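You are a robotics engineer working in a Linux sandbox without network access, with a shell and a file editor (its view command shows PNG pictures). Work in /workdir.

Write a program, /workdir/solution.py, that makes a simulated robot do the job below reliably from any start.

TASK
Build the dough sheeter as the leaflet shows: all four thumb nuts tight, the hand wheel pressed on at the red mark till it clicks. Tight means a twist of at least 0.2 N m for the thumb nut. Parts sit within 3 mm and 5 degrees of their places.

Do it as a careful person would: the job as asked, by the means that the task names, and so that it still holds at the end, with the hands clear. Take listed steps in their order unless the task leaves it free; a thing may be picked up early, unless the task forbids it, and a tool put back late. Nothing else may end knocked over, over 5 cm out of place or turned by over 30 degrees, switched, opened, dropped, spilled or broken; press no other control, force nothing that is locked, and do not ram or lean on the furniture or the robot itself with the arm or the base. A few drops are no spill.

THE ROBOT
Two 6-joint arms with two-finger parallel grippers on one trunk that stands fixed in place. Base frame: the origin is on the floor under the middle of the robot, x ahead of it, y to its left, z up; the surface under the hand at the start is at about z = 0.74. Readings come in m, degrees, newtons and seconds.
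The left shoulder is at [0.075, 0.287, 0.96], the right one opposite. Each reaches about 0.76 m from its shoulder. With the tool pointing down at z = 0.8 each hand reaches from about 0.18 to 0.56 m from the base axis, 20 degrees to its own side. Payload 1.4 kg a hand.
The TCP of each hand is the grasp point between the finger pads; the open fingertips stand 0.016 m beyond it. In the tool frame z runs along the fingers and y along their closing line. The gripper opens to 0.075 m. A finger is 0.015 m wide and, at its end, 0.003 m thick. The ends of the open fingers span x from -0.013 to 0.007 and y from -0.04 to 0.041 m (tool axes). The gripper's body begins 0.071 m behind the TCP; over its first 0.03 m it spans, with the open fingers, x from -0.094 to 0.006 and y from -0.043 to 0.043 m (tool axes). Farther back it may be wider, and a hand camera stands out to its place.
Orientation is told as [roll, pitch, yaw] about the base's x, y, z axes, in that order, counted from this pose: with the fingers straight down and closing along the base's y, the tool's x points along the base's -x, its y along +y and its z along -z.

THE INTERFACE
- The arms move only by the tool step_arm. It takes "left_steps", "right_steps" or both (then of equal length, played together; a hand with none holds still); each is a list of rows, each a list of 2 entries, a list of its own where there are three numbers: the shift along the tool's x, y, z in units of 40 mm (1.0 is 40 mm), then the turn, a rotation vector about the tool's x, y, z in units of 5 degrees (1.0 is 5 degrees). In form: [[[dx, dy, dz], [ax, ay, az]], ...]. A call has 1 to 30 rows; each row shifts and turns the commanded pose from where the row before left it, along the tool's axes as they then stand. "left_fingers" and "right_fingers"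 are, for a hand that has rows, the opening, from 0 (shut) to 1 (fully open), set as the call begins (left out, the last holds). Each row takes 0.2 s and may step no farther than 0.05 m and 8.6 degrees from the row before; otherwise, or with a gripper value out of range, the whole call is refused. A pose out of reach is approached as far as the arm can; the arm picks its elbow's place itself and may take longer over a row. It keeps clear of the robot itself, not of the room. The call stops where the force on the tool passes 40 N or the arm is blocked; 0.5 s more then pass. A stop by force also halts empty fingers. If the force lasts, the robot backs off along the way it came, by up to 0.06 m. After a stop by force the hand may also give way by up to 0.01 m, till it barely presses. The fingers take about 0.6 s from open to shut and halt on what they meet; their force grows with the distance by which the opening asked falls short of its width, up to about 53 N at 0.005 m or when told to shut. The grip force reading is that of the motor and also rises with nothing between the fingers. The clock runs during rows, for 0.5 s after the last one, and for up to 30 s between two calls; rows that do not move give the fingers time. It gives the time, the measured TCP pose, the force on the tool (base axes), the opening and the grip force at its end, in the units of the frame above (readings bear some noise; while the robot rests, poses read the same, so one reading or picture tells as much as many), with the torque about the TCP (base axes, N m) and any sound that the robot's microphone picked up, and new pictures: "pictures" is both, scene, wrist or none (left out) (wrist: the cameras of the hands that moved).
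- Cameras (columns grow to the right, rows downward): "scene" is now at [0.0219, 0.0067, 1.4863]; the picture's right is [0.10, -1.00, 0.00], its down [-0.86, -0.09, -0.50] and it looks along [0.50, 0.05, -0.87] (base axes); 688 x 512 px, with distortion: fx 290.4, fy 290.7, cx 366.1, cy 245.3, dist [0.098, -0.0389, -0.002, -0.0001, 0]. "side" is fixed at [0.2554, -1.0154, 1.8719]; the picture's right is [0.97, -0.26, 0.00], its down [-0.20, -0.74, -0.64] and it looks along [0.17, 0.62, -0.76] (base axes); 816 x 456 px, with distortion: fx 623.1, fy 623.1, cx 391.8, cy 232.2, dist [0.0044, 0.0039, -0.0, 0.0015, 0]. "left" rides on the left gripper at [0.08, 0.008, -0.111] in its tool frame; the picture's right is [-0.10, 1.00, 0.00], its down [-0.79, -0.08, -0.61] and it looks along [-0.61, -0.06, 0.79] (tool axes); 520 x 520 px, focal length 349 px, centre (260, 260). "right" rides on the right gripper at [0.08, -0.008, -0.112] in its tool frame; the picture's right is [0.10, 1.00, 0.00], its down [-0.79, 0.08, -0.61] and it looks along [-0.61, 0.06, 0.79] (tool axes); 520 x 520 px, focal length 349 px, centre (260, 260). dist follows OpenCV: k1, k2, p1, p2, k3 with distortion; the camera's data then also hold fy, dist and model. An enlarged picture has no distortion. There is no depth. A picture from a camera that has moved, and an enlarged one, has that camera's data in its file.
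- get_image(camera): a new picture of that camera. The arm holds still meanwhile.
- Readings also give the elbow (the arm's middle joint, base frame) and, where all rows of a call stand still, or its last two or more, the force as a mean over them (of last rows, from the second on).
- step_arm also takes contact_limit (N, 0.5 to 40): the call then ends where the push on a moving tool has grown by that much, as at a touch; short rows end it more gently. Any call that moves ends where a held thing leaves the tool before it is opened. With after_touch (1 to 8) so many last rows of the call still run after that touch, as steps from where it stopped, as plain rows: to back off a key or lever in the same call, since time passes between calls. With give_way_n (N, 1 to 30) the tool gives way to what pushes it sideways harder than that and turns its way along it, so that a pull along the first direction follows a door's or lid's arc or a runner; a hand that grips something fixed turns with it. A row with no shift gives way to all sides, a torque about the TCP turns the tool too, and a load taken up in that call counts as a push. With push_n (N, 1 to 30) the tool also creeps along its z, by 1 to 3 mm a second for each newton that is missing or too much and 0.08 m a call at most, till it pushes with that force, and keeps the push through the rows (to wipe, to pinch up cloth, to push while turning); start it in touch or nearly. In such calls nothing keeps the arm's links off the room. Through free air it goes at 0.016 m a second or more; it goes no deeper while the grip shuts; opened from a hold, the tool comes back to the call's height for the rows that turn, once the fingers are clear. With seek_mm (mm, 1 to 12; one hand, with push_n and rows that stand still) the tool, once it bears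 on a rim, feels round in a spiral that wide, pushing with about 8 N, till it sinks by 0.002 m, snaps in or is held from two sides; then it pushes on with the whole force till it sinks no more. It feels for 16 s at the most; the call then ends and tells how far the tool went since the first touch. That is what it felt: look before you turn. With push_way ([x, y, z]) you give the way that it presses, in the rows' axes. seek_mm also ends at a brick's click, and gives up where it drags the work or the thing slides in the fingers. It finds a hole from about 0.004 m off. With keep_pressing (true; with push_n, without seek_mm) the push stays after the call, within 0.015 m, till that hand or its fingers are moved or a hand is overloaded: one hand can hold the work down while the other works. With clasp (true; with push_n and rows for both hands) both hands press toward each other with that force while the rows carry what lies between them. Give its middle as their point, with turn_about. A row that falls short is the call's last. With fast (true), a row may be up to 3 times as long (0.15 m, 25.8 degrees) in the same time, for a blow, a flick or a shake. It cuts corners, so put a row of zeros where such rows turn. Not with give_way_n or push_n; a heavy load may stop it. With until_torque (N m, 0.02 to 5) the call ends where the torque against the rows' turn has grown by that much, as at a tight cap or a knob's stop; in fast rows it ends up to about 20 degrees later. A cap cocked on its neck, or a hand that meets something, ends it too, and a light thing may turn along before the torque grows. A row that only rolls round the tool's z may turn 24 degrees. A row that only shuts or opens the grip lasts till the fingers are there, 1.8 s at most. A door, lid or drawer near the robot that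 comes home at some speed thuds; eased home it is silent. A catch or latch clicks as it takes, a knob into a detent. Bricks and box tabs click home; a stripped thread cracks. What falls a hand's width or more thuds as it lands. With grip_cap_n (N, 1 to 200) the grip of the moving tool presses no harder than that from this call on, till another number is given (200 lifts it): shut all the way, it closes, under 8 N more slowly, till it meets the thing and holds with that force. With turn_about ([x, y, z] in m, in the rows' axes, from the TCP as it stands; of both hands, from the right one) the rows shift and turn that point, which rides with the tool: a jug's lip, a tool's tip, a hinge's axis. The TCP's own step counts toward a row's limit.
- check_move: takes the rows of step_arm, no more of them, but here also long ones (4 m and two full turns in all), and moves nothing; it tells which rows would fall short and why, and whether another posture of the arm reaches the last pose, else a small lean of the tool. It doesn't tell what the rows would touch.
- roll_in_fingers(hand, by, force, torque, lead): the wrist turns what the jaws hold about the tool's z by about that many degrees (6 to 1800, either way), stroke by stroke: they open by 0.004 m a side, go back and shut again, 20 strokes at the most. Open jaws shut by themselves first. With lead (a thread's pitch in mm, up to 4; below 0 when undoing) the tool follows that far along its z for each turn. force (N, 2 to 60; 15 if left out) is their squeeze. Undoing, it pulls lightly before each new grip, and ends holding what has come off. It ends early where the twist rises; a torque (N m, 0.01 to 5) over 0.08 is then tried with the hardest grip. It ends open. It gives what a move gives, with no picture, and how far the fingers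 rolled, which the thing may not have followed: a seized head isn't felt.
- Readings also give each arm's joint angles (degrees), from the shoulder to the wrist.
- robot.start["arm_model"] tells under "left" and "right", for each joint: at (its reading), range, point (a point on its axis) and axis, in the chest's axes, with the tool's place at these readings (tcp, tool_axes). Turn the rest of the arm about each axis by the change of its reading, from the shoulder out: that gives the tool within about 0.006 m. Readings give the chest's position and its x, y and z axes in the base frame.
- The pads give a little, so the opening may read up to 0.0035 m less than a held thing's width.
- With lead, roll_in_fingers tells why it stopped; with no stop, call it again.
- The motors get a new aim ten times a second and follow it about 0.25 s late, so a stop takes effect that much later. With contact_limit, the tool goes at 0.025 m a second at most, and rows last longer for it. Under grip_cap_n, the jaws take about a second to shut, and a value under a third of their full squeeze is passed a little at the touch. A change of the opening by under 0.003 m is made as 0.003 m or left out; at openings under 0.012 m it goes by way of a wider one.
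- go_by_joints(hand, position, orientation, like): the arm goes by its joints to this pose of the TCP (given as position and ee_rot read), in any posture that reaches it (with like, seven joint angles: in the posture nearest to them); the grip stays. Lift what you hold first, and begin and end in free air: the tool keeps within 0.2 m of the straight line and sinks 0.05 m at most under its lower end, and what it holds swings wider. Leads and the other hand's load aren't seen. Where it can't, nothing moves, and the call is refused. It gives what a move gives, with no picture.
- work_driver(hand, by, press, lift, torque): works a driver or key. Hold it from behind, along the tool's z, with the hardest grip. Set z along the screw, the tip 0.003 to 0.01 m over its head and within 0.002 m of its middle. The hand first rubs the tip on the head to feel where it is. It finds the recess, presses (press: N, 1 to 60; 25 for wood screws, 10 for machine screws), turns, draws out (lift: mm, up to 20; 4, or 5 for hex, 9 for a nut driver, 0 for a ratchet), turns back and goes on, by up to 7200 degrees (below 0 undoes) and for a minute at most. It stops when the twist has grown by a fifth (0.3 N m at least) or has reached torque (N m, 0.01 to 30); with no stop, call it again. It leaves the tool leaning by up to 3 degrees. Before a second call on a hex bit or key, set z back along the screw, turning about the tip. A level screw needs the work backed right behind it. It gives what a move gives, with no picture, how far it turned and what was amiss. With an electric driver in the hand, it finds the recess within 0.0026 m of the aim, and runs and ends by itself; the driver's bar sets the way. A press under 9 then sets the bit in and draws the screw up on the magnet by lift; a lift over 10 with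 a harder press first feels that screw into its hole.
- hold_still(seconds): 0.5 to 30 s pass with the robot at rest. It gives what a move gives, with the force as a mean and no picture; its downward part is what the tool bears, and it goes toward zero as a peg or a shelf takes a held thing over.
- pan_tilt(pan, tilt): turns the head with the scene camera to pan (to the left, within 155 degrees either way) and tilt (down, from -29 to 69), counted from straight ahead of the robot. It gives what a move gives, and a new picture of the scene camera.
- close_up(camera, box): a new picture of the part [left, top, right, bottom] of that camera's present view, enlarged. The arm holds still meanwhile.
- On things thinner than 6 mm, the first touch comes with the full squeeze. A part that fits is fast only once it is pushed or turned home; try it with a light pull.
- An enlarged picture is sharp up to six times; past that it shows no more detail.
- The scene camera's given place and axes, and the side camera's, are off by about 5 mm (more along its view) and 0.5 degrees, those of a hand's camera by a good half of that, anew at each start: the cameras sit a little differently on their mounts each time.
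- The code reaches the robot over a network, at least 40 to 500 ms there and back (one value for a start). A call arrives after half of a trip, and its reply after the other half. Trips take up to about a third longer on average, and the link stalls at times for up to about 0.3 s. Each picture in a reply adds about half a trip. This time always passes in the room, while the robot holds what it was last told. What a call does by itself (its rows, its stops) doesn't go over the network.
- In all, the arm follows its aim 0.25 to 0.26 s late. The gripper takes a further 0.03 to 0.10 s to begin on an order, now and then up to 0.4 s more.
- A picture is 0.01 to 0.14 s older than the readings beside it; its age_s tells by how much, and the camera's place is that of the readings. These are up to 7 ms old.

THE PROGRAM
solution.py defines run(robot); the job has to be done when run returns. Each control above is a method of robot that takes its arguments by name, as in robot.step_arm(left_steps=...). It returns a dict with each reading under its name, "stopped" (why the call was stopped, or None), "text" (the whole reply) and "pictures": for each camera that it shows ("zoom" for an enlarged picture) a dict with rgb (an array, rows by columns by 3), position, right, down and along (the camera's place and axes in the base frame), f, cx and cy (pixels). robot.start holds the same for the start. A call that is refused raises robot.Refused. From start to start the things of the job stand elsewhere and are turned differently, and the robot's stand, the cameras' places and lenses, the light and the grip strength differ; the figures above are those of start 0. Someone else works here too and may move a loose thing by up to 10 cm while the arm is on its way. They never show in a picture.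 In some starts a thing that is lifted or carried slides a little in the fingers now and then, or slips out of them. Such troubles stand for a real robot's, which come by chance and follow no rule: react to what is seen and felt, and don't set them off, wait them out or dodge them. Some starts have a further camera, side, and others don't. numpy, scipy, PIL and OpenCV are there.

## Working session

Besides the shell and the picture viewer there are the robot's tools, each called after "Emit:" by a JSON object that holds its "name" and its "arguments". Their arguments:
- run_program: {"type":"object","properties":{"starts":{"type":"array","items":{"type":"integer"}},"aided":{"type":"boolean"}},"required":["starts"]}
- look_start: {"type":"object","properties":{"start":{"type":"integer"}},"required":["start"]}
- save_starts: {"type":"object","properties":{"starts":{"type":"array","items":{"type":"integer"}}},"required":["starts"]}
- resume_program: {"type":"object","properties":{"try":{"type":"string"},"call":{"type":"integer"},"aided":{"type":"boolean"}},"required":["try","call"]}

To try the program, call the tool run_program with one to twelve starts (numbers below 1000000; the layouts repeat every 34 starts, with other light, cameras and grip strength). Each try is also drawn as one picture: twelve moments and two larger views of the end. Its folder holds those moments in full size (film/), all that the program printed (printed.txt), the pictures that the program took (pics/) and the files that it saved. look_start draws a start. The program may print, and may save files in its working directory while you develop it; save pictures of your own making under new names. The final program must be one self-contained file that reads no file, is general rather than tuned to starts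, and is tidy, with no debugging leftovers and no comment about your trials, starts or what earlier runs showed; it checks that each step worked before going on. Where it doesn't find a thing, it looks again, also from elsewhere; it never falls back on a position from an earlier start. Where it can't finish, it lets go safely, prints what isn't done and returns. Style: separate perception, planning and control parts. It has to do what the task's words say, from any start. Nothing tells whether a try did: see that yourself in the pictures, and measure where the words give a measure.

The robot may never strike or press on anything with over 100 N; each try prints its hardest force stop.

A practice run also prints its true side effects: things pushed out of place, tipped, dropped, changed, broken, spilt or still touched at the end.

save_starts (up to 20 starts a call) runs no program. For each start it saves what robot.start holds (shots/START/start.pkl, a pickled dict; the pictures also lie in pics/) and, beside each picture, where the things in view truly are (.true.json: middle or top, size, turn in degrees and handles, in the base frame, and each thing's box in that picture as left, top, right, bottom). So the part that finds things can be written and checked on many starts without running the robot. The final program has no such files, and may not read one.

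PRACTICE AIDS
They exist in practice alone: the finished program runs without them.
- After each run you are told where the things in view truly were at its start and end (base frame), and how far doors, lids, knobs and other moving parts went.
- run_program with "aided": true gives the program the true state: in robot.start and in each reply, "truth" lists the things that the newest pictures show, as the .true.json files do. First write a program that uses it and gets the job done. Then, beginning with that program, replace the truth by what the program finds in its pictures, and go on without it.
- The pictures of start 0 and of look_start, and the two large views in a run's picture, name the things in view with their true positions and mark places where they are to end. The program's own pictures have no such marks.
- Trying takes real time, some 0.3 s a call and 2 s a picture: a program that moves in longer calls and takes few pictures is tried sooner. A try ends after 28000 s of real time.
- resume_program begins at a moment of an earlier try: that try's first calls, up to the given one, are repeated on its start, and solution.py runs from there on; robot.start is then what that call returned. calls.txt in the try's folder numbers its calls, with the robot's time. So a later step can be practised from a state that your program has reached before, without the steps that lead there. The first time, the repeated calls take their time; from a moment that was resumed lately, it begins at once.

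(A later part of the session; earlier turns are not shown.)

View /tmp/a.png

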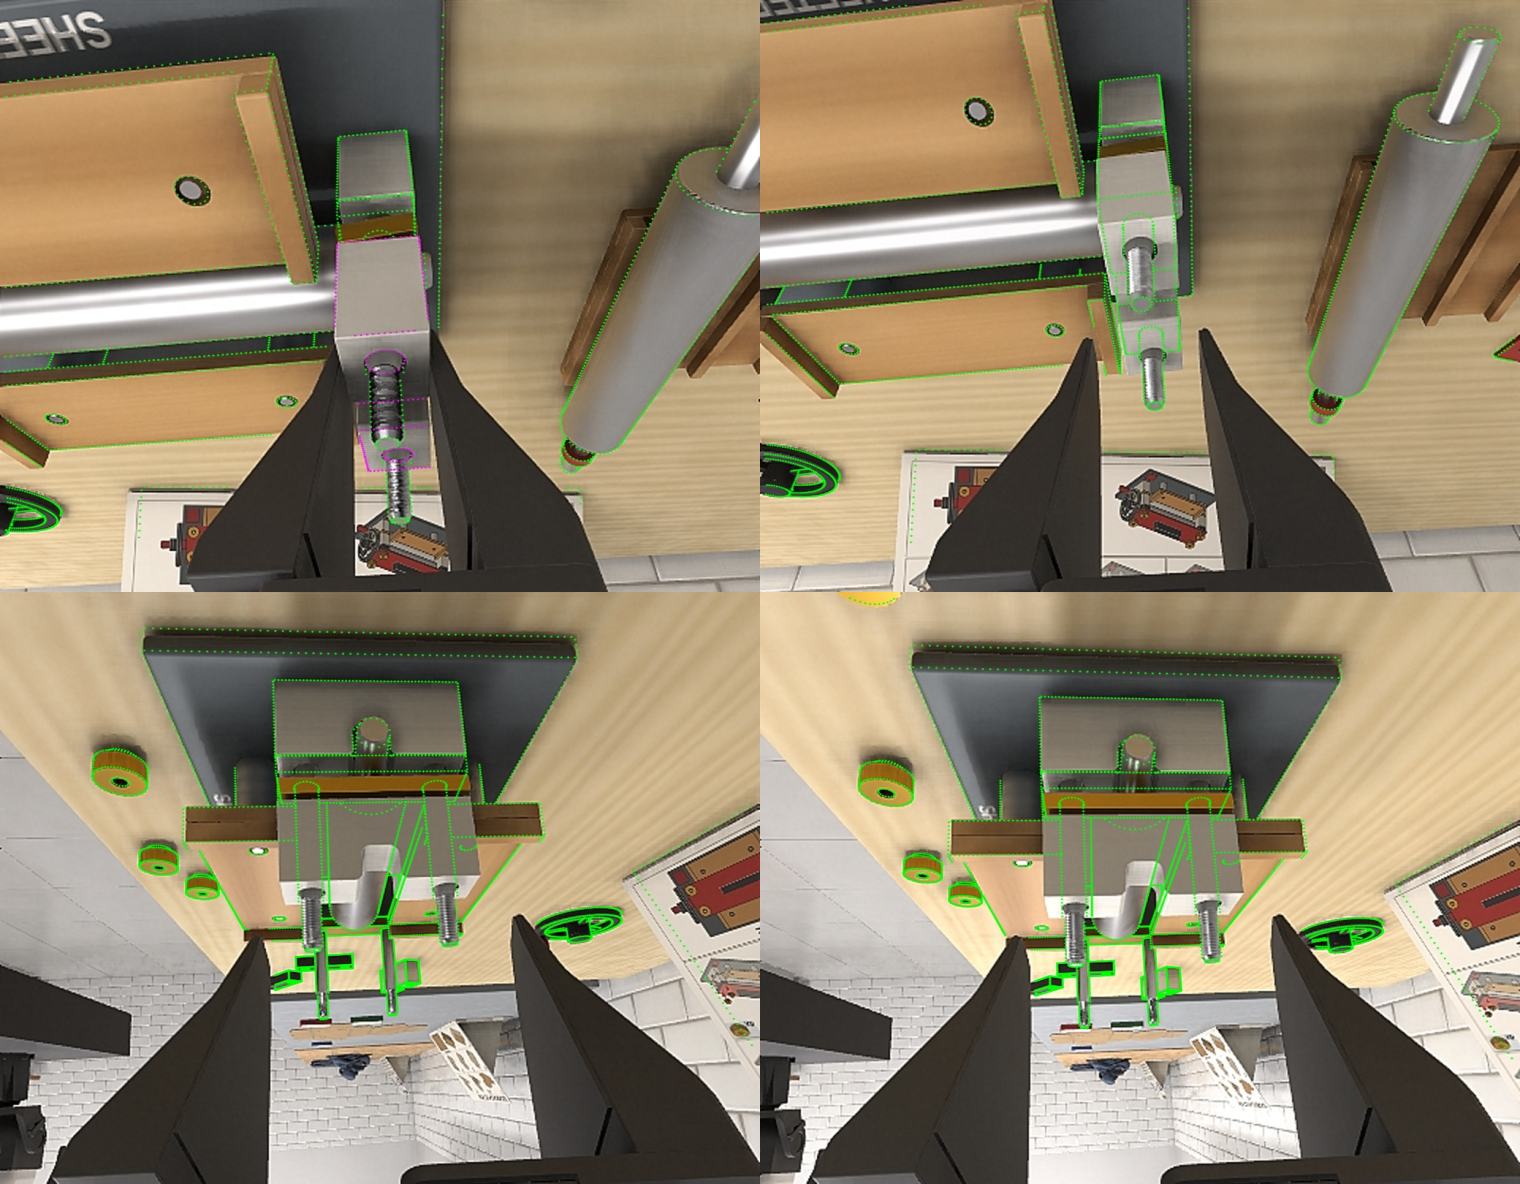

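```bash
cd /workdir; cat src/f_track.py
```

```text
# ======================================================================================
# Perception: keeping track of the hands and the parts
# ======================================================================================

class ArmModel:
    """Where a tool truly is for given readings: a Kalman filter over the arm's errors, fed by the hand camera.

    The errors are: joint offsets (6), joint play (6), shift (3) and tilt (2) of the arm's root, twist of the tool (6),
    and the shortfall of the nearly straight arm (1).
    """

    PLAY = np.array([0.002, 0.002, 0.002, 0.003, 0.003, 0.005])
    SIZES = np.r_[[0.022] * 6, PLAY, 0.012, 0.012, 0.006, [0.013] * 2, [0.0005] * 3, [0.003] * 3, 0.003]

    def __init__(self, hand):
        self.hand = hand
        self.errors, self.covariance = np.zeros(len(self.SIZES)), np.diag(self.SIZES ** 2)

    @property
    def offsets(self):
        return self.errors[:6] + self.errors[6:12]

    @property
    def root(self):
        at = frame(arm_root(self.hand))
        return at @ twist_pose(np.r_[self.errors[12:17], 0]) @ inverse(at)

    def chain(self, q):
        chain, root = arm_chain(self.hand, q + self.offsets, self.errors[23]), self.root
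        return Chain(root @ chain.tool @ twist_pose(self.errors[17:23]), carry(root, chain.pivots), chain.axes @ root[:3, :3].T)

    def true_pose(self, q, read):
        return self.chain(q).tool @ inverse(arm_chain(self.hand, q).tool) @ read

    def joints_for(self, poses):
        """Joint readings for true tool poses, and the room that is left there: 0 at a limit, 1 or more at ease."""
        poses = inverse(self.root) @ poses @ inverse(twist_pose(self.errors[17:23]))
        q, stretch = arm_joints(self.hand, poses, self.errors[23])
        q = q - self.offsets
        angle = np.minimum(np.minimum(q - JOINT_LOW, JOINT_HIGH - q).min(-1), INWARD_SWING + SIDE[self.hand] * q[..., 0])
        bend = (q[..., 2] - STRAIGHTEST_ELBOW) / (25 * DEG) + np.minimum(stretch, 0) / (25 * MM)
        body = body_clearance(arm_chain(self.hand, q).tool) - 4 * MM
        return q, np.minimum.reduce([angle / (15 * DEG), bend, body / (20 * MM)])

    def slopes(self, q, point):
        """How a frame at point that rides with the tool moves with each of the errors."""
        def turning(axes, about):
            return np.hstack([np.cross(axes, point - about), axes])

        chain = self.chain(q)
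        joints, tool = turning(chain.axes, chain.pivots), chain.tool[:3, :3].T
        inward = straightness(q[2] + self.offsets[2] - STRAIGHT_ELBOW) * unit(chain.pivots[1] - chain.pivots[3])
        return np.vstack([joints, joints, np.eye(6)[:3], turning(np.eye(3)[:2], chain.pivots[0]),
                          np.hstack([tool, 0 * tool]), turning(tool, chain.tool[:3, 3]), np.r_[inward, 0, 0, 0]]).T

    def doubt(self, q, point):
        slopes = self.slopes(q, point)
        return slopes @ self.covariance @ slopes.T + np.diag(np.r_[[0.2 * MM] * 3, [0.04 * DEG] * 3] ** 2)

    def travel(self, angles):
        """The play of a joint is forgotten as that joint moves."""
        keep = np.ones(len(self.SIZES))
        keep[6:12] = np.exp(-np.abs(angles) / (25 * DEG) - 0.01)
        self.errors *= keep
        self.covariance = self.covariance * np.outer(keep, keep) + np.diag((1 - keep ** 2) * self.SIZES ** 2)

    def loosen(self, by):
        """Admits that the arm may be bent by that many times its usual play."""
        self.covariance[6:12, 6:12] += np.diag((by * self.PLAY) ** 2)

    def learn(self, q, expected, seen, covariance):
        before = self.doubt(q, expected[:3, 3])
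        gain = self.covariance @ self.slopes(q, expected[:3, 3]).T @ np.linalg.inv(before)
        self.errors += gain @ twist_between(expected, seen)
        self.covariance -= gain @ (before - covariance) @ gain.T


class Part:
    def __init__(self, kind, pose):
        self.kind, self.shape, self.pose = kind, SHAPES[kind], pose
        self.state = 'loose'  # or 'held', 'mounted', 'lost'
        self.failures, self.pulls = [], 0

    @property
    def body(self):
        return self.shape, self.pose

    @property
    def at(self):
        return self.pose[:3, 3]

    @property
    def askew(self):
        """Tells if a loose part lies otherwise than upright on the table or in the cradle."""
        return self.pose[2, 2] < np.cos(2 * DEG) or abs(self.at[2] - TABLE_Z - LOOKS[self.kind].rest * MM) > 2.5 * MM

    def come_to_rest(self, pose):
        """Takes a pose as seen; one that is nearly flat on the table is made quite so."""
        _, pose, level = nearest_rest(self.kind, pose)
        shift, turn = gap_between(pose, level)
        self.pose, self.state = level if shift < 4 * MM and turn < 6 * DEG else pose, 'loose'


class World:
    """All that stands on the table, as last seen."""

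    def __init__(self, outline):
        self.outline, self.parts = outline, []

    def add(self, kind, pose):
        self.parts.append(Part(kind, pose))
        return self.parts[-1]

    def of_kind(self, kind, state=None):
        return [part for part in self.parts if part.kind == kind and state in (None, part.state)]

    @property
    def base(self):
        return self.of_kind('base')[0]

    def inland(self, points):
        """How far the points lie inside the table's edge."""
        inward = unit(np.roll(self.outline, 1, 0) - self.outline)[:, ::-1] * (-1, 1)
        inward *= np.sign(((self.outline.mean(0) - self.outline) * inward).sum(1, keepdims=True))
        return (points[..., :2] @ inward.T - (self.outline * inward).sum(1)).min(-1)

    def standing(self, but=None):
        return [part for part in self.parts if part.state in ('loose', 'mounted') and part is not but]

    def lost(self):
        return [part for part in self.parts if part.state == 'lost']

    def assembly(self):
        return [part for part in self.parts if part.state == 'mounted' or part.kind == 'base']

    def unseen(self):
        """For each kind of which not all parts have been seen yet, how many are wanting."""
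        return {kind: count - len(self.of_kind(kind)) for kind, count in KIT.items() if len(self.of_kind(kind)) < count}


def follow_assembly(world, survey):
    """Finds the base again, with all that is mounted on it, if it has been moved."""
    bodies, pivot = [part.body for part in world.assembly()], frame(world.base.at)
    view = survey.best_view(world.base.at)
    best = view.share(bodies, (), 2.5) + 0.12, np.eye(4)
    if best[0] < 0.62:
        twists = twist_grid(*[(0.12, 4 * MM)] * 2, None, None, None, (40 * DEG, 2 * DEG))
        for start in search_twist(view, bodies, (), pivot, twists, 4):
            motion = fit_edges(survey.views, bodies, (), pivot, (0.1, 0.1, 0, 0, 0, 0.5), start=start).motion
            moved = [(shape, motion @ pose) for shape, pose in bodies]
            share = survey.best_view(carry(motion, world.base.at)).share(moved, (), 2.5)
            best = max(best, (share, motion), key=lambda result: result[0])
    for part in world.assembly():
        part.pose = best[1] @ part.pose


def take_stock(world, survey, doubt):
    """Checks the loose parts against the head camera's pictures and looks for those not seen yet; gives the pictures' error."""
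    world.outline, views = survey.outline, survey.views
    if world.of_kind('base'):
        follow_assembly(world, survey)
    for part in world.standing():
        view = survey.best_view(part.at)
        hits, counts = view.agreement([part.body], [other.body for other in world.standing(but=part)], 3)
        if part.state == 'loose' and part.kind in ALIKE and hits[0] < 0.55 * (counts[0] - 10):
            part.state = 'lost'
        else:
            survey.strike_out(*part.body)
    known = world.standing()
    leaflet = None if world.of_kind('leaflet') else survey.find_leaflet()
    if leaflet is not None:
        world.add('leaflet', leaflet)
    for kind, count in world.unseen().items():
        for pose in survey.find(kind, count, [part.body for part in world.standing() if part.kind != 'cradle']):
            world.add(kind, pose)
    parts = world.standing()
    if not parts:
        return np.eye(4)
    slack = [np.zeros(6) if part in known else (0.01, 0.01, 0.01, 0.03, 0.03, 0.03) if part.kind == 'leaflet'
             else (0.01, 0.01, 0, 0, 0, 0.05) for part in parts]
    fit = fit_edges(views, [part.body for part in parts], (), views[0].pose, doubt, slack, spreads=(3, 2, 1.3))
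    for part, pose in zip(parts, fit.poses):
        part.pose = pose
    rollers = world.of_kind('plain', 'loose') + world.of_kind('drive', 'loose')
    if len(rollers) == 2 and not world.of_kind('cradle'):
        world.add('cradle', flat(*np.mean([roller.at[:2] for roller in rollers], 0), yaw_of(rollers[1].pose)))
    return fit.motion


SLACK = {'loose': (0.7 * MM, 0.7 * MM, 0.1 * MM, 0, 0, 0.5 * DEG), 'mounted': (0.3 * MM, 0.3 * MM, 0.2 * MM, 0, 0, 0.2 * DEG)}
FOCUS_SLACK, ASKEW_SLACK = (1.5 * MM, 1.5 * MM, 0.2 * MM, 0, 0, 3 * DEG), (MM, MM, MM, 2 * DEG, 2 * DEG, 2 * DEG)
ROLLER_SLACK = (MM, 0.6 * MM, 0.3 * MM, 0, 0, 0.4 * DEG)
SMALL_SLIP = (MM, 0.4 * MM, MM, 0.5 * DEG, 1 * DEG, 0.5 * DEG)
FRESH_SLIP = (2 * MM, MM, 2 * MM, 3 * DEG, 4 * DEG, 3 * DEG)
WIDE_SLIP = (6 * MM, MM, 6 * MM, 2 * DEG, 15 * DEG, 2 * DEG)


def slack_of(part, in_focus):
    """How far a part may be off the pose that it is known by."""
    if in_focus:
        return ASKEW_SLACK if part.askew else FOCUS_SLACK
    return np.zeros(6) if part.kind == 'base' else ROLLER_SLACK if part.kind in ROLLERS else SLACK[part.state]


def place_camera(view, parts, others, doubt, focus=None):
    """Corrects a view's pose, known within doubt, by the parts that it shows, and the pose of the part in focus.

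    Afterwards view.shares tells how well each of these parts is borne out. Gives the fit, or None where there is none.
    """
    pivot = frame(view.pose[:3, 3])
    counts = np.bincount(view.visible_edges([p.body for p in parts], others, 1500)[2], minlength=len(parts))
    parts = [part for part, count in zip(parts, counts) if count >= 10 and part.kind != 'leaflet']
    if not parts:
        return None
    bodies = [part.body for part in parts]
    slack = [slack_of(part, part is focus) for part in parts]

    def attempt(start, spreads, widen):
        fit = fit_edges([view], bodies, others, pivot, doubt * widen, slack, start, spreads)
        hits, counts = view.agreement([(shape, fit.motion @ at) for (shape, _), at in zip(bodies, fit.poses)], others)
        return hits.sum() / (counts.sum() + 10), fit, hits / (counts + 2), counts

    blur = np.sqrt(np.trace(doubt[3:, 3:]))
    results = [attempt(None, (4, 2, 1.3), 1)]
    if results[0][0] < 0.7 or blur > 0.9 * DEG:
        results.append(attempt(None, (12, 8, 5, 3, 1.5), 2))
    if blur > 0.9 * DEG or max(result[0] for result in results) < 0.45:
        twists = twist_grid(*[None] * 3, *[(np.clip(3.5 * blur, 3 * DEG, 9 * DEG), 0.9 * DEG)] * 3)
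        results += [attempt(start, (8, 8, 5, 3, 1.5), 2) for start in search_twist(view, bodies, others, pivot, twists, 4)]
    share, fit, shares, counts = max(results, key=lambda result: result[0] + 0.03 * (result is results[0]))
    view.shares.update({part: s for part, s, count in zip(parts, shares, counts) if count >= 15})
    if share < 0.45:
        return None
    view.pose = inverse(fit.motion) @ view.pose
    if view.shares.get(focus, 0) > FOUND_SHARE:
        focus.pose = fit.poses[parts.index(focus)]
    return fit


def look_around(view, part, others):
    """Searches the surroundings of a loose part's expected place for a pose that the view bears out better."""
    expected, pivot = part.pose, frame(part.at)
    turns = None if part.kind == 'nut' and not part.askew else (55 * DEG, 3 * MM / np.linalg.norm(part.shape.high[:2]))
    twists = twist_grid(*[(42 * MM, 3 * MM)] * 2, None, None, None, turns)
    best = view.shares.get(part, 0) + 0.05
    for start in [np.zeros(6)] + search_twist(view, [part.body], others, pivot, twists, 4):
        sizes = (0.03, 0.03, 0, 0, 0, 0.6 * bool(turns)) if start.any() else (3 * MM, 3 * MM, 0, 0, 0, 0.05 * bool(turns))
        pose = fit_edges([view], [(part.shape, expected)], others, pivot, sizes, start=start).motion @ expected
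        share = view.share([(part.shape, pose)], others)
        if share > max(best, FOUND_SHARE + 0.1) and not is_taken(pose, others):
            view.shares[part], part.pose, best = share, pose, share + 0.05


class HeadEye:
    """The head camera, whose error on its mount is learnt from the first survey."""

    FIRST_DOUBT = np.diag(np.r_[[5 * MM] * 3, [0.5 * DEG] * 3] ** 2)
    DOUBT = np.diag(np.r_[[MM] * 3, [0.12 * DEG] * 3] ** 2)

    def __init__(self):
        self.whole, self.error = None, np.eye(4)

    def box(self, point, half):
        """The part of the present picture around a point, as wide as the angle half to either side."""
        half = max(half * self.whole.f, self.whole.size[0] / 12) * self.whole.size / self.whole.size[0]
        middle = np.clip(self.whole.project(point), half, self.whole.size - half)
        return [int(v) for v in np.r_[middle - half, middle + half]]

    def view(self, picture, chains=()):
        """An enlarged picture, blind where the arms are."""
        view = View(picture)
        view.pose = self.whole.given @ self.error @ inverse(self.whole.given) @ view.given
        mask = np.zeros(view.blind.shape, np.uint8)
        for hand, chain, opening in chains:
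            points = hand_points(hand, int(opening / MM))
            x, y, z = points.T
            groups = [(z > -0.058) & (y > 0), (z > -0.058) & (y < 0), (z < -0.056) & (x < 0.01), (z < -0.09) & (x > 0.06)]
            lumps = [carry(chain.tool, points[group]) for group in groups]
            lumps += [np.vstack([a + 0.05 * BALL, b + 0.05 * BALL]) for a, b in zip(chain.pivots[1:4], chain.pivots[2:5])]
            for lump in lumps:
                cv2.fillConvexPoly(mask, cv2.convexHull(np.clip(view.project(lump), -1e4, 1e4).astype(np.int32)), 1)
        view.blind = mask > 0
        return view

    def correct(self, motion):
        self.error = inverse(self.whole.given) @ inverse(motion) @ self.whole.given @ self.error


class HandEye:
    """A hand camera: from its pictures come its own true place, that of the part in the hand and those of the others."""

    def __init__(self, hand, model, start):
        self.hand, self.model = hand, model
        self.told = inverse(read_pose(hand, start)) @ View(start['pictures'][hand]).given
        self.mount = self.told

    def view(self, reading):
        view = View(reading['pictures'][self.hand])
        view.joints, view.opening = read_joints(self.hand, reading), reading[self.hand + '_gripper_width']
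        view.pose = self.model.true_pose(view.joints, view.given @ inverse(self.told)) @ self.mount
        return view

    def calibrate(self, readings):
        """Finds how the camera sits on its mount from the outlines of the open fingers."""
        views = [self.view(reading) for reading in readings]
        for view in views:
            view.pose = self.told
        fingers = [(finger_outlines(views[0].opening), np.eye(4))]
        starts = search_twist(views[0], fingers, (), self.told, twist_grid(*[(5 * MM, MM)] * 2, (9 * MM, 1.5 * MM), *[None] * 3), 2)
        fits = [fit_edges(views, fingers, (), self.told, (0.002, 0.002, 0.004, 0.004, 0.004, 0.004), start=start) for start in starts]
        best = max(fits, key=lambda fit: sum(view.share([(fingers[0][0], fit.motion)]) for view in views))
        self.mount = inverse(best.motion) @ self.told

    def hide_hand(self, view):
        def pixels(points):
            return np.rint(view.pixels(carry(inverse(self.mount), points))).astype(np.int32)

        mask = np.zeros(view.blind.shape, np.uint8)
        edge = pixels(SLIDE_EDGE)
        shapes = [pixels(finger) for finger in both_fingers(FINGER_OUTER[::-1] + FINGER_INNER + FINGER_ROOT, view.opening)]
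        for shape in shapes + [np.vstack([edge, edge[::-1] + (0, 400)]).astype(np.int32)]:
            cv2.fillPoly(mask, [shape], 1)
        view.blind = cv2.dilate(mask, np.ones((7, 7))) > 0

    def locate(self, view, parts, others, focus=None):
        """Finds the camera's place among the parts, and with it the place of the part in focus."""
        expected = view.pose
        placing = place_camera(view, parts, others, self.model.doubt(view.joints, expected[:3, 3]), focus)
        if placing:
            self.model.learn(view.joints, expected, view.pose, placing.covariance)

    def locate_by(self, view, second, body, others):
        """Corrects the camera's place by where a second view shows the part in the hand.

        That view's word on the distance only counts where the hand's camera has not made out the base.
        """
        pivot = frame(body[1][:3, 3])
        self.model.loosen(1.5)
        doubt = self.model.doubt(view.joints, pivot[:3, 3])
        fits = [fit_edges([second], [body], others, pivot, doubt, spreads=spreads) for spreads in ((4, 2, 1.3), (12, 8, 5, 3, 1.5))]
        shares = [second.share([(body[0], fit.motion @ body[1])], others) for fit in fits]
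        fit = fits[int(shares[1] > shares[0] + 0.03)]
        if max(shares) > FOUND_SHARE:
            seen, ray = fit.motion @ pivot, unit((pivot - second.pose)[:3, 3])
            seen = shifted(seen, ((pivot - seen)[:3, 3] @ ray) * ray * (view.base_share > FOUND_SHARE))
            self.model.learn(view.joints, pivot, seen, fit.covariance)
            view.pose = seen @ inverse(pivot) @ view.pose

    def weigh_grip(self, views, part, grip, others, slip, search):
        """How well the pictures bear out a held part, and its pose in the tool's frame, which may be off grip by slip."""
        tool = views[0].pose @ inverse(self.mount)
        bodies, pivot = [(part.shape, tool @ grip)], tool @ frame((0, 0, 6 * MM))

        def attempt(start, sizes):
            doubt = np.diag(np.square(sizes))
            if part.kind == 'nut':  # too small to show its distance; it can only have slid up or down
                slide = sizes[2] * tool[2, :3] * (1, 0, 1)
                doubt[:3, :3] = doubt[:3, :3] * (0.04, 1, 0.04) + np.outer(slide, slide)
            pose = fit_edges(views, bodies, others, pivot, doubt, start=start, spreads=(4, 2, 1.3)).motion @ tool @ grip
            hits, counts = np.sum([view.agreement([(part.shape, pose)], others) for view in views], 0).ravel()
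            return hits / (counts + 5), inverse(tool) @ pose

        results = [attempt(None, slip)]
        if search and results[0][0] < 0.68:
            twists = twist_grid((9 * MM, 1.5 * MM), None, (9 * MM, 1.5 * MM), None, (21 * DEG, 1.5 * DEG), None)
            for start in search_twist(views[0], bodies, others, pivot, twists, 2):
                share, found = attempt(start, WIDE_SLIP)
                results.append((share - 0.06, found))
        return max(results, key=lambda result: result[0])
```

```bash
cd /workdir; ls runs/040_start0 | head -50; sed -n 500,548p runs/040_start3/log.txt | cut -c1-190; cat dev/st1.py
```

```text
calls.txt
ck_0.pkl
ck_1.pkl
ck_10.pkl
ck_2.pkl
ck_3.pkl
ck_4.pkl
ck_5.pkl
ck_6.pkl
ck_7.pkl
ck_8.pkl
ck_9.pkl
end.jpg
film
film.png
hunt01.pkl
hunt03.pkl
hunt05.pkl
hunt07.pkl
hunt09.pkl
hunt11.pkl
hunt13.pkl
hunt15.pkl
log.txt
looks.pkl
ov
pics
printed.txt
solution.py
texts.txt
world.pkl
COMPLETE gap spacer away from the red mark
  #333 604s(6) r n30 [88.7 -510.1 1005.2] [0.2 -1.6 -80.6] F [-0 1 -1] T [0.03 -0.01 -0.02] w65.0 g0   
  #334 605s(1) r n2 [70.3 -499.2 1003.7] [0.2 -1.0 -86.7] F [0 -1 1] T [-0.03 0.00 -0.06] w65.0 g0   
TAKE left spacer[372 -117 740] cost1.3 drop17 final1 grasp[-2 0 19][0.31 0.00 -0.95]
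  #335 612s(5) l n30 [377.1 -109.5 832.7] [-1.2 -16.3 0.0] F [0 -2 -0] T [0.02 0.01 -0.01] w37.8 g0 f=38.0  
  look90 l ok1 tool[-0.4 -0.3 -0.7][0.1 -0.0 -0.2] focus0.92[0.2 -0.1 0.0][-0.0 -0.0 0.1] EST-TRUE[-8.1 -7.4 0.0] ray[0.59 -0.03 -0.81] B0.84 low: whe0.43
  #337 615s(2) l n7 [377.6 -110.3 777.7] [-1.3 -16.4 0.0] F [0 0 1] T [0.03 -0.02 0.05] w37.8 g0   
     glide [0.6 -0.1 -55.1][-0.0 -0.2 0.1] left [-0.3 -0.0 -0.1][0.1 -0.1 0.2]
  look91 l ok1 tool[0.4 0.1 0.1][-0.0 -0.0 0.0] focus0.93[-0.4 -0.0 0.0][-0.0 -0.0 -0.2] EST-TRUE[-8.4 -7.4 0.0] ray[0.73 -0.03 -0.68] B0.81 low: blo0.38
  #339 618s(1) l n5 [376.6 -110.9 760.7] [-1.3 -16.4 0.0] F [-1 -0 0] T [0.00 0.01 -0.01] w37.8 g0   
     glide [-1.0 -0.1 -16.2][0.1 -0.1 -0.0] left [-0.1 0.3 0.8][0.1 -0.1 -0.0]
  #340 619s(2) l n1 [377.2 -111.3 760.1] [-1.4 -16.9 0.0] F [2 -1 2] T [0.02 0.12 0.01] w23.0 g54 f=0.0  
  #341 622s(2) l n7 [376.6 -108.0 806.4] [-0.9 -16.5 0.0] F [-1 1 -2] T [-0.01 -0.01 0.00] w23.0 g54   
     glide [0.0 0.0 50.0][0.0 0.0 0.0] left [1.0 -2.8 3.7][-0.5 -0.4 -0.2]
  look92 l ok1 tool[0.2 0.5 -0.9][0.1 0.0 0.0] grip0.85[0.2 0.1 -0.2][0.2 -0.1 0.1] EST-TRUE[-7.6 -6.7 -0.4] ray[0.78 -0.03 -0.62] tilt1 B0.85 low: 
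LOWER_ONTO left gap spacer away from the red mark cost1.3 drop17 final1 grasp[-2 0 19][0.31 0.00 -0.95]
  #343 628s(5) l n20 [478.4 174.8 897.0] [-1.5 -17.7 0.2] F [-0 0 -1] T [0.01 0.04 0.02] w23.0 g54   
STRESS spacer [-1.3 -0.8 0.0][0.0 0.0 0.0]
  look93 l ok1 tool[-0.0 -0.6 0.4][-0.0 -0.0 -0.1] grip0.81[0.0 -0.0 0.1][-0.0 0.0 0.1] EST-TRUE[-7.3 -7.9 -0.1] ray[0.79 -0.03 -0.62] B0.90 low: 
  #345 630s(1) l n1 [476.6 175.7 887.9] [-1.7 -17.8 -0.1] F [0 -1 -2] T [0.02 0.02 0.04] w23.0 g54   
     glide [-0.8 0.1 -7.9][-0.0 -0.2 -0.2] left [1.0 -0.8 1.2][0.2 -0.2 0.1]
  #346 631s(1) l n1 [478.3 174.3 888.5] [-1.5 -18.3 -0.2] F [0 -0 -1] T [-0.04 0.00 0.01] w23.0 g54   
     glide [1.0 -0.8 1.2][0.2 -0.2 0.1] left [-0.7 0.5 0.6][-0.0 0.4 0.2]
  #347 632s(1) l n1 [478.8 174.6 890.0] [-1.5 -18.1 -0.2] F [-1 -0 -1] T [-0.01 0.01 0.00] w23.0 g54   
     glide [-0.7 0.5 0.6][-0.0 0.4 0.2] left [-1.2 0.2 -0.9][-0.0 0.2 0.2]
  look94 l ok1 tool[0.2 0.6 -0.0][0.0 -0.0 0.1] grip0.81[-0.0 -0.0 -0.0][-0.0 -0.1 -0.0] EST-TRUE[-6.6 -7.5 -0.1] ray[0.79 -0.04 -0.61] B0.90 low: 
  #349 634s(1) l n1 [476.7 174.9 888.8] [-1.4 -17.8 -0.3] F [1 -1 -1] T [-0.02 0.01 -0.02] w23.0 g54   
     glide [-1.4 -0.3 -0.9][-0.0 0.3 0.1] left [0.7 -0.6 0.3][-0.1 -0.0 0.1]
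  #350 635s(1) l n1 [477.9 173.7 889.4] [-1.7 -17.8 0.2] F [-2 1 -2] T [0.02 -0.05 -0.03] w23.0 g54   
     glide [0.7 -0.6 0.3][-0.1 -0.0 0.1] left [-0.5 0.6 -0.3][0.1 -0.0 -0.3]
  #351 636s(1) l n1 [477.1 173.4 889.5] [-1.7 -17.8 0.1] F [1 -0 -1] T [-0.01 0.01 0.00] w23.0 g54   
     glide [-0.5 0.6 -0.3][0.1 -0.0 -0.3] left [0.3 0.9 -0.4][0.1 -0.0 -0.2]
  look95 l ok1 tool[0.2 0.4 -0.1][0.0 -0.0 0.1] grip0.81[-0.0 0.0 0.1][0.0 -0.0 0.0] EST-TRUE[-7.2 -8.2 0.3] ray[0.79 -0.03 -0.62] B0.90 low: 
  #353 639s(3) l n5 [476.8 174.1 874.7] [-1.6 -17.8 -0.2] F [1 0 -1] T [0.02 0.02 0.00] w23.0 g54 contact_limit=15  
     glide [0.1 0.4 -15.3][0.1 0.0 -0.3] left [0.4 -0.4 -0.5][0.0 -0.0 0.0]
  look96 l ok1 tool[0.2 -0.2 0.1][-0.0 -0.0 0.0] grip0.83[-0.1 0.0 0.0][0.0 0.0 0.1] EST-TRUE[-7.2 -7.6 -0.4] ray[0.79 -0.04 -0.61] B0.88 low: 
  #355 643s(5) l n8 [477.7 173.3 839.6] [-1.6 -17.8 -0.3] F [-0 -0 -1] T [0.01 0.02 -0.03] w23.0 g54 contact_limit=15  
     glide [-0.0 -0.0 -34.6][0.1 -0.0 0.1] left [-0.9 0.6 0.5][0.1 -0.0 0.2]
  look97 l ok1 tool[-0.2 0.3 -0.0][0.0 0.0 0.0] grip0.79[-0.1 0.0 0.1][-0.0 -0.1 -0.1] EST-TRUE[-7.4 -7.9 -0.5] ray[0.79 -0.04 -0.62] B0.89 low: 
  #357 646s(3) l n5 [477.6 173.1 822.0] [-1.7 -18.2 -0.3] F [-0 0 0] T [0.03 0.05 -0.02] w23.0 g54 contact_limit=15  
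     glide [-0.8 0.3 -17.6][0.0 -0.0 0.0] left [-0.8 0.4 0.0][0.1 0.4 0.1]
  look98 l ok1 tool[0.1 0.1 0.2][-0.0 -0.0 0.0] grip0.81[0.0 0.0 0.0][-0.1 0.0 -0.1] EST-TRUE[-7.2 -7.9 0.1] ray[0.79 -0.04 -0.61] B0.89 low: 
   MOVED gap spacer [479 174 809] -> [479 174 803] yaw 91.0 91.0 tilt 7
  #359 648s(2) l n1 [476.5 173.3 821.5] [-1.6 -18.1 -0.3] F [1 -1 -1] T [0.00 -0.02 0.01] w31.1 g0 f=31.5  
  #360 650s(2) l n7 [477.0 173.9 871.1] [-1.7 -18.2 -0.3] F [-1 -0 -2] T [0.03 0.00 -0.01] w31.1 g0   
     glide [0.0 0.0 50.0][0.0 0.0 0.0] left [-0.3 -0.3 0.5][0.1 0.1 0.0]
  look99 l ok1 tool[-0.1 0.3 -0.3][-0.0 0.1 0.0] EST-TRUE[-6.8 -7.0 -11.0] ray[0.61 -0.03 -0.79] tilt7 last0.51 B0.88 low: 
CHECKPOINT 6 call 361
COMPLETE gap spacer at the red mark
import re,glob,sys,collections
R=collections.defaultdict(list)
for f in sorted(glob.glob('/workdir/runs/03[3-9]_*/log.txt')+glob.glob('/workdir/runs/0[4-9]*/log.txt')):
    L=open(f).read().split('\n')
    for i,l in enumerate(L):
        if l.startswith('LOWER_ONTO'):
            name=' '.join(l.split()[2:4]); out=[]; j=i+1; flag=''
            while j<len(L) and not re.search(r' f=\d',L[j]) and not L[j].startswith(('SETBACK','COMPLETE')):
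                if 'contact_limit' in L[j] and 'glide' in L[j+1]:
                    m=re.search(r'left \[(.*?)\]\[(.*?)\]',L[j+1]); v=[float(x) for x in (m[1]+' '+m[2]).split()]
                    out.append('%s%.0f'%('S' if 'stopped' in L[j] else '',-v[2]))
                if L[j].startswith('PECK'): out.append('P')
                j+=1
            k=j
            while k<len(L) and not L[k].startswith(('COMPLETE','SCREW','WITHDRAW')):
                if L[k].startswith('CHECK_SEATED'): flag+='c'
                if L[k].startswith('SETBACK'): flag+='!'
                k+=1
            R[name].append('%s:%s%s'%(f.split('/')[-2].replace('_start','.'),','.join(out),flag))
for n,v in R.items(): print(n,' '.join(x if re.search('[SPc!]',x) or any(int(y)>3 for y in re.findall(r'-?\d+',x.split(':')[1])) else '-' for x in v),'\n')
```

```bash
cd /workdir; ls runs/040_start3/pics | tail -8; ls runs/040_start3/pics | wc -l; tail -30 runs/040_start3/printed.txt; grep -n "FOUND_SHARE =" -r src; grep -n "FOUND_SHARE," src/*.py | head -3; ls runs | tr '\n' ' '; cat src/d_vision.py
```

```text
986_right.json
986_right.png
990_right.json
990_right.png
995_right.json
995_right.png
999_right.json
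999_right.png
844
upper bearing block away from the red mark: the part is not in its seat
upper bearing block away from the red mark: the part is not in its seat
upper bearing block away from the red mark: the part is not in its seat
upper bearing block away from the red mark: the part is not in its seat
upper bearing block away from the red mark: the part is not in its seat
upper bearing block away from the red mark: the part is not in its seat
upper bearing block away from the red mark: the part is not in its seat
ALL DONE
calls 1220 real 3718 s
src/e_survey.py:28:FOUND_SHARE = 0.5
002_start1 003_start0 004_start0 005_start0 006_start0 007_start12 007_start14 007_start2 007_start7 008_start12 009_start1 009_start11 010_start11 011_start1 011_start11 012_start11 013_start0 014_start11 015_start11 016_start11 017_start11 018_start11 019_start11 020_start11 021_start2 022_start2 023_start2 024_start11 025_start11 026_start1 026_start12 026_start2 027_start10 027_start14 027_start17 027_start18 027_start5 027_start7 028_start14 029_start1 029_start12 029_start2 029_start5 030_start0 031_start10 031_start5 032_start5 033_start10 033_start5 034_start1 034_start18 034_start2 034_start5 035_start0 035_start3 035_start7 036_start17 036_start2 036_start7 037_start1 038_start13 038_start18 038_start4 038_start9 039_start10 039_start11 039_start15 039_start19 039_start6 039_start8 040_start0 040_start12 040_start13 040_start14 040_start15 040_start16 040_start17 040_start3 040_start6 040_start7 

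# ======================================================================================
# Perception: fitting shapes to the edges in a picture
# ======================================================================================

class View:
    """A picture without distortion; pose is the camera's place as best known (x right, y down, z along)."""

    def __init__(self, picture, pose=None):
        self.rgb = picture['rgb']
        self.f, self.centre = picture['f'], np.array([picture['cx'], picture['cy']]) - 0.5
        self.given = frame(picture['position'], Rotation.from_matrix(
            np.column_stack([picture['right'], picture['down'], picture['along']])).as_matrix())
        self.pose = self.given if pose is None else pose
        self.size = np.array(self.rgb.shape[1::-1])
        self.smooth = cv2.GaussianBlur(self.rgb.astype(np.float32), (0, 0), 0.8)
        self.floor = 0.2 * float(np.percentile(self.smooth[::4, ::4].mean(2), 85)) + 5
        self.blind = np.zeros(self.rgb.shape[:2], bool)
        self.maps, self.shares = (None, None), {}

    def pixels(self, local):
        return self.centre + self.f * local[..., :2] / np.maximum(local[..., 2:], 1e-3)

    def project(self, points):
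        return self.pixels(carry(inverse(self.pose), points))

    def shows(self, pixels, border=3):
        inside = ((pixels >= border) & (pixels < self.size - 1 - border)).all(-1)
        column, row = np.moveaxis(np.clip(np.rint(pixels), 0, self.size - 1).astype(int), -1, 0)
        return inside & ~self.blind[row, column]

    def sample(self, image, pixels):
        pixels = pixels.astype(np.float32)
        return cv2.remap(image, pixels[..., 0], pixels[..., 1], cv2.INTER_LINEAR, borderMode=cv2.BORDER_REPLICATE)

    def visible_edges(self, bodies, others=(), most=900):
        """Edge points, tangents and owners of the bodies, (shape, pose) pairs, that nothing hides."""
        eye, camera = self.pose[:3, 3], inverse(self.pose)
        found = [np.zeros((0, 7))]
        for k, (shape, at) in enumerate(bodies):
            p, t = shape.edges(carry(inverse(at), eye))
            found.append(np.column_stack([carry(at, p), t @ at[:3, :3].T, np.full(len(p), k)]))
        found = np.vstack(found)
        local = carry(camera, found[:, :3])
        end_on = np.abs((unit(found[:, :3] - eye) * found[:, 3:6]).sum(1)) > 0.97
        found = thinned(found[(local[:, 2] > 0.02) & self.shows(self.pixels(local)) & ~end_on], 2 * most)
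        for shape, at in list(bodies) + list(others):
            back = inverse(at)
            found = found[~shape.hides(carry(back, eye), carry(back, found[:, :3]))]
        found = thinned(found, most)
        return found[:, :3], found[:, 3:6], found[:, 6].astype(int)

    def normals(self, local, tangents):
        along = unit(self.pixels(local + 1e-4 * tangents) - self.pixels(local))
        return along[:, ::-1] * (-1, 1)

    def contrast(self, pixels, normals, reach):
        """Relative contrast across each edge at whole-pixel offsets from -reach to reach."""
        offsets = np.arange(-reach - 1, reach + 2)
        line = pixels[:, None] + offsets[None, :, None] * normals[:, None]
        along = (normals[:, ::-1] * (-1, 1))[:, None]
        before, here, after = (self.sample(self.smooth, line + k * along) for k in (-1.5, 0, 1.5))
        mean = (before + here + after) / 3
        across = np.linalg.norm(mean[:, 2:] - mean[:, :-2], axis=2) / 2
        sideways = np.linalg.norm(after - before, axis=2)[:, 1:-1] / 3
        level = cv2.blur(mean.mean(2), (7, 1))[:, 1:-1] + self.floor
        return np.maximum(across - sideways, 0) / level * self.shows(line[:, 1:-1], 1)

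    def match(self, pixels, normals, spread):
        """For each edge point the offset to the most likely edge in the picture, and a weight."""
        reach = int(np.ceil(2.5 * spread)) + 1
        c = self.contrast(pixels, normals, reach)
        left, mid, right = c[:, :-2], c[:, 1:-1], c[:, 2:]
        peak = (mid >= left) & (mid > right) & (mid > 0.02) & (left > 0) & (right > 0)
        offset = np.arange(1 - reach, reach) + 0.5 * (left - right) / np.minimum(left - 2 * mid + right, -1e-9) * peak
        strength = np.minimum(mid / 0.1, 1) * peak
        best = np.argmax(np.sqrt(np.minimum(mid, 0.25)) * strength * np.exp(-0.5 * (offset / spread) ** 2), 1)
        rows = np.arange(len(c))
        return offset[rows, best], strength[rows, best]

    def edge_maps(self, blur):
        """Contrast of the picture across edges of twelve directions, widened by blur pixels."""
        if self.maps[0] != blur:
            dx, dy = (cv2.Sobel(self.smooth, cv2.CV_32F, *d, ksize=3) / 8 for d in ((1, 0), (0, 1)))
            level = cv2.blur(self.smooth.mean(2), (7, 7)) + self.floor
            xx, xy, yy = (dx * dx).sum(2), (dx * dy).sum(2), (dy * dy).sum(2)
            strength = np.minimum(np.sqrt(xx + yy) / level / 0.12, 1) * ~self.blind
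            angle = 0.5 * np.arctan2(2 * xy, xx - yy)
            ways = ((strength * np.exp(3 * np.cos(2 * angle - k * np.pi / 6) - 3)).astype(np.float32) for k in range(12))
            self.maps = blur, np.array([cv2.GaussianBlur(w, (0, 0), blur) - 0.7 * cv2.blur(w, (int(12 * blur) | 1,) * 2)
                                        for w in ways])
        return self.maps[1]

    def slopes(self, local, normals, pivot):
        """How the edge points move across their edges with a twist about pivot (camera axes)."""
        z = local[:, 2:]
        pull = self.f / z * np.column_stack([normals, -(normals * local[:, :2]).sum(1, keepdims=True) / z])
        return np.stack([pull, np.cross(local - pivot, pull)], 1)

    def outline_of(self, bodies, others):
        """Like visible_edges, but edges that fall on each other in the picture count once."""
        points, tangents, owner = self.visible_edges(bodies, others, 1500)
        rows = np.unique(np.rint(self.project(points) / 2.5), axis=0, return_index=True)[1]
        return points[rows], tangents[rows], owner[rows]

    def agreement(self, bodies, others=(), within=1.5):
        """For each body, how many of its visible edge points lie on an edge of the picture, and how many there are."""
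        points, tangents, owner = self.outline_of(bodies, others)
        hits = np.zeros(len(points))
        if len(points):
            local = carry(inverse(self.pose), points)
            offset, weight = self.match(self.pixels(local), self.normals(local, tangents @ self.pose[:3, :3]), within)
            hits = (np.abs(offset) < within) * np.minimum(2 * weight, 1)
        return np.bincount(owner, hits, len(bodies)), np.bincount(owner, minlength=len(bodies))

    def share(self, bodies, others=(), within=1.5):
        hits, counts = self.agreement(bodies, others, within)
        return hits.sum() / (counts.sum() + 5)

    def evidence(self, body, others):
        """Like share, but a body that is mostly hidden cannot come out well."""
        hits, counts = self.agreement([body], others)
        return hits[0] / (max(counts[0], 0.55 * len(self.outline_of([body], ())[0])) + 5)


def thinned(rows, most):
    return rows if len(rows) <= most else rows[np.linspace(0, len(rows) - 1, most).astype(int)]


def twist_pose(twist):
    return frame(twist[:3], rot_of(twist[3:]))


Fit = collections.namedtuple('Fit', 'motion covariance poses')


def fit_edges(views, bodies, others, pivot, sigma, slack=None, start=None, spreads=(5, 3, 2, 1.3)):
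    """Lays the bodies on the edges in the views.

    They move as one group by a twist in the axes of the frame pivot, whose expected sizes (or covariance) sigma gives;
    where slack gives such sizes for each body, each also moves by itself in its own axes. The answer holds the group's
    motion (a pose to apply from the left), the covariance of its twist, and the bodies' poses before that motion.
    """
    sizes = block_diag(*(np.linalg.cholesky(s) if np.ndim(s) == 2 else np.diag(np.maximum(s, 1e-7))
                         for s in [sigma] + list(slack or ())))
    twists = np.zeros(len(sizes))
    if start is not None:
        twists[:6] = start
    normal = np.eye(len(sizes))

    def state():
        own = [at @ twist_pose(twists[6 * k + 6:6 * k + 12]) if slack else at for k, (_, at) in enumerate(bodies)]
        return pivot @ twist_pose(twists[:6]) @ inverse(pivot), own

    def measure(view, points, tangents, owner, spread):
        motion, own = state()
        to_camera = inverse(view.pose) @ motion
        each = (to_camera @ np.array(own))[owner]
        local = np.einsum('nij,nj->ni', each[:, :3, :3], points) + each[:, :3, 3]
        normals = view.normals(local, np.einsum('nij,nj->ni', each[:, :3, :3], tangents))
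        slopes = np.zeros((len(points), len(sizes) // 6, 2, 3))
        group = to_camera @ pivot
        slopes[:, 0] = view.slopes(local, normals, group[:3, 3]) @ view.pose[:3, :3].T @ pivot[:3, :3]
        if slack:
            slopes[np.arange(len(points)), owner + 1] = view.slopes(local, normals, each[:, :3, 3]) @ each[:, :3, :3]
        return (slopes.reshape(len(points), -1) @ sizes, *view.match(view.pixels(local), normals, spread))

    for spread in spreads:
        motion, own = state()
        now = [(shape, motion @ at) for (shape, _), at in zip(bodies, own)]
        back = np.array([inverse(at) for _, at in now])
        seen = []
        for view in views:
            points, tangents, owner = view.visible_edges(now, others)
            if len(points) >= 8:
                seen.append((view, np.einsum('nij,nj->ni', back[owner, :3, :3], points) + back[owner, :3, 3],
                             np.einsum('nij,nj->ni', back[owner, :3, :3], tangents), owner))
        for _ in range(3 if seen else 0):
            slopes, offset, strength = (np.concatenate(x) for x in zip(*(measure(*one, spread) for one in seen)))
            step = np.zeros(len(sizes))
            for _ in range(3):
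                weight = strength / (1 + ((offset - slopes @ step) / (0.7 * spread)) ** 2) ** 2 / (2 + spread ** 2)
                normal = slopes.T @ (slopes * weight[:, None]) + np.eye(len(sizes))
                step = np.linalg.solve(normal, slopes.T @ (weight * offset) - np.linalg.solve(sizes, twists))
            twists += sizes @ step
    motion, own = state()
    return Fit(motion, (sizes @ np.linalg.solve(normal, sizes.T))[:6, :6], own)


def search_twist(view, bodies, others, pivot, twists, blur, keep=3):
    """Of many candidate twists (as in fit_edges), the few distinct ones whose edges fall best on the picture's."""
    points, tangents, _ = view.visible_edges(bodies, others, 300)
    if len(points) < 8:
        return [np.zeros(6)]
    maps = view.edge_maps(blur)
    points, tangents = carry(inverse(pivot), points), tangents @ pivot[:3, :3]
    to_camera = inverse(view.pose) @ pivot
    scores = np.zeros(len(twists))
    turns, group = np.unique(twists[:, 3:], axis=0, return_inverse=True)
    for k, turn in enumerate(turns):
        rows = np.flatnonzero(group.ravel() == k)
        turned = to_camera @ frame(rot=rot_of(turn))
        local = carry(turned, points)
        normals = view.normals(local, tangents @ turned[:3, :3].T)
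        way = np.rint(np.arctan2(normals[:, 1], normals[:, 0]) / np.pi * 12).astype(int) % 12
        pixels = view.pixels(local[None] + (twists[rows, :3] @ to_camera[:3, :3].T)[:, None])
        inside = ((pixels >= 0) & (pixels < view.size - 1)).all(2)
        pixels = np.clip(np.rint(pixels), 0, view.size - 1).astype(int)
        scores[rows] = (maps[way[None], pixels[..., 1], pixels[..., 0]] * inside).mean(1)
    chosen, seen = [], []
    for k in np.argsort(-scores)[:400]:
        pixels = view.pixels(carry(to_camera @ frame(twists[k, :3], rot_of(twists[k, 3:])), points[::8]))
        if all(np.linalg.norm(pixels - other, axis=1).mean() > 3 * blur for other in seen):
            chosen.append(twists[k])
            seen.append(pixels)
            if len(chosen) == keep:
                break
    return chosen


def twist_grid(*spans):
    """All combinations of six spans, each a pair (reach, step) or None."""
    values = [[0.0] if s is None else np.arange(-int(s[0] / s[1]), int(s[0] / s[1]) + 1) * s[1] for s in spans]
    return np.array(list(itertools.product(*values)))
```

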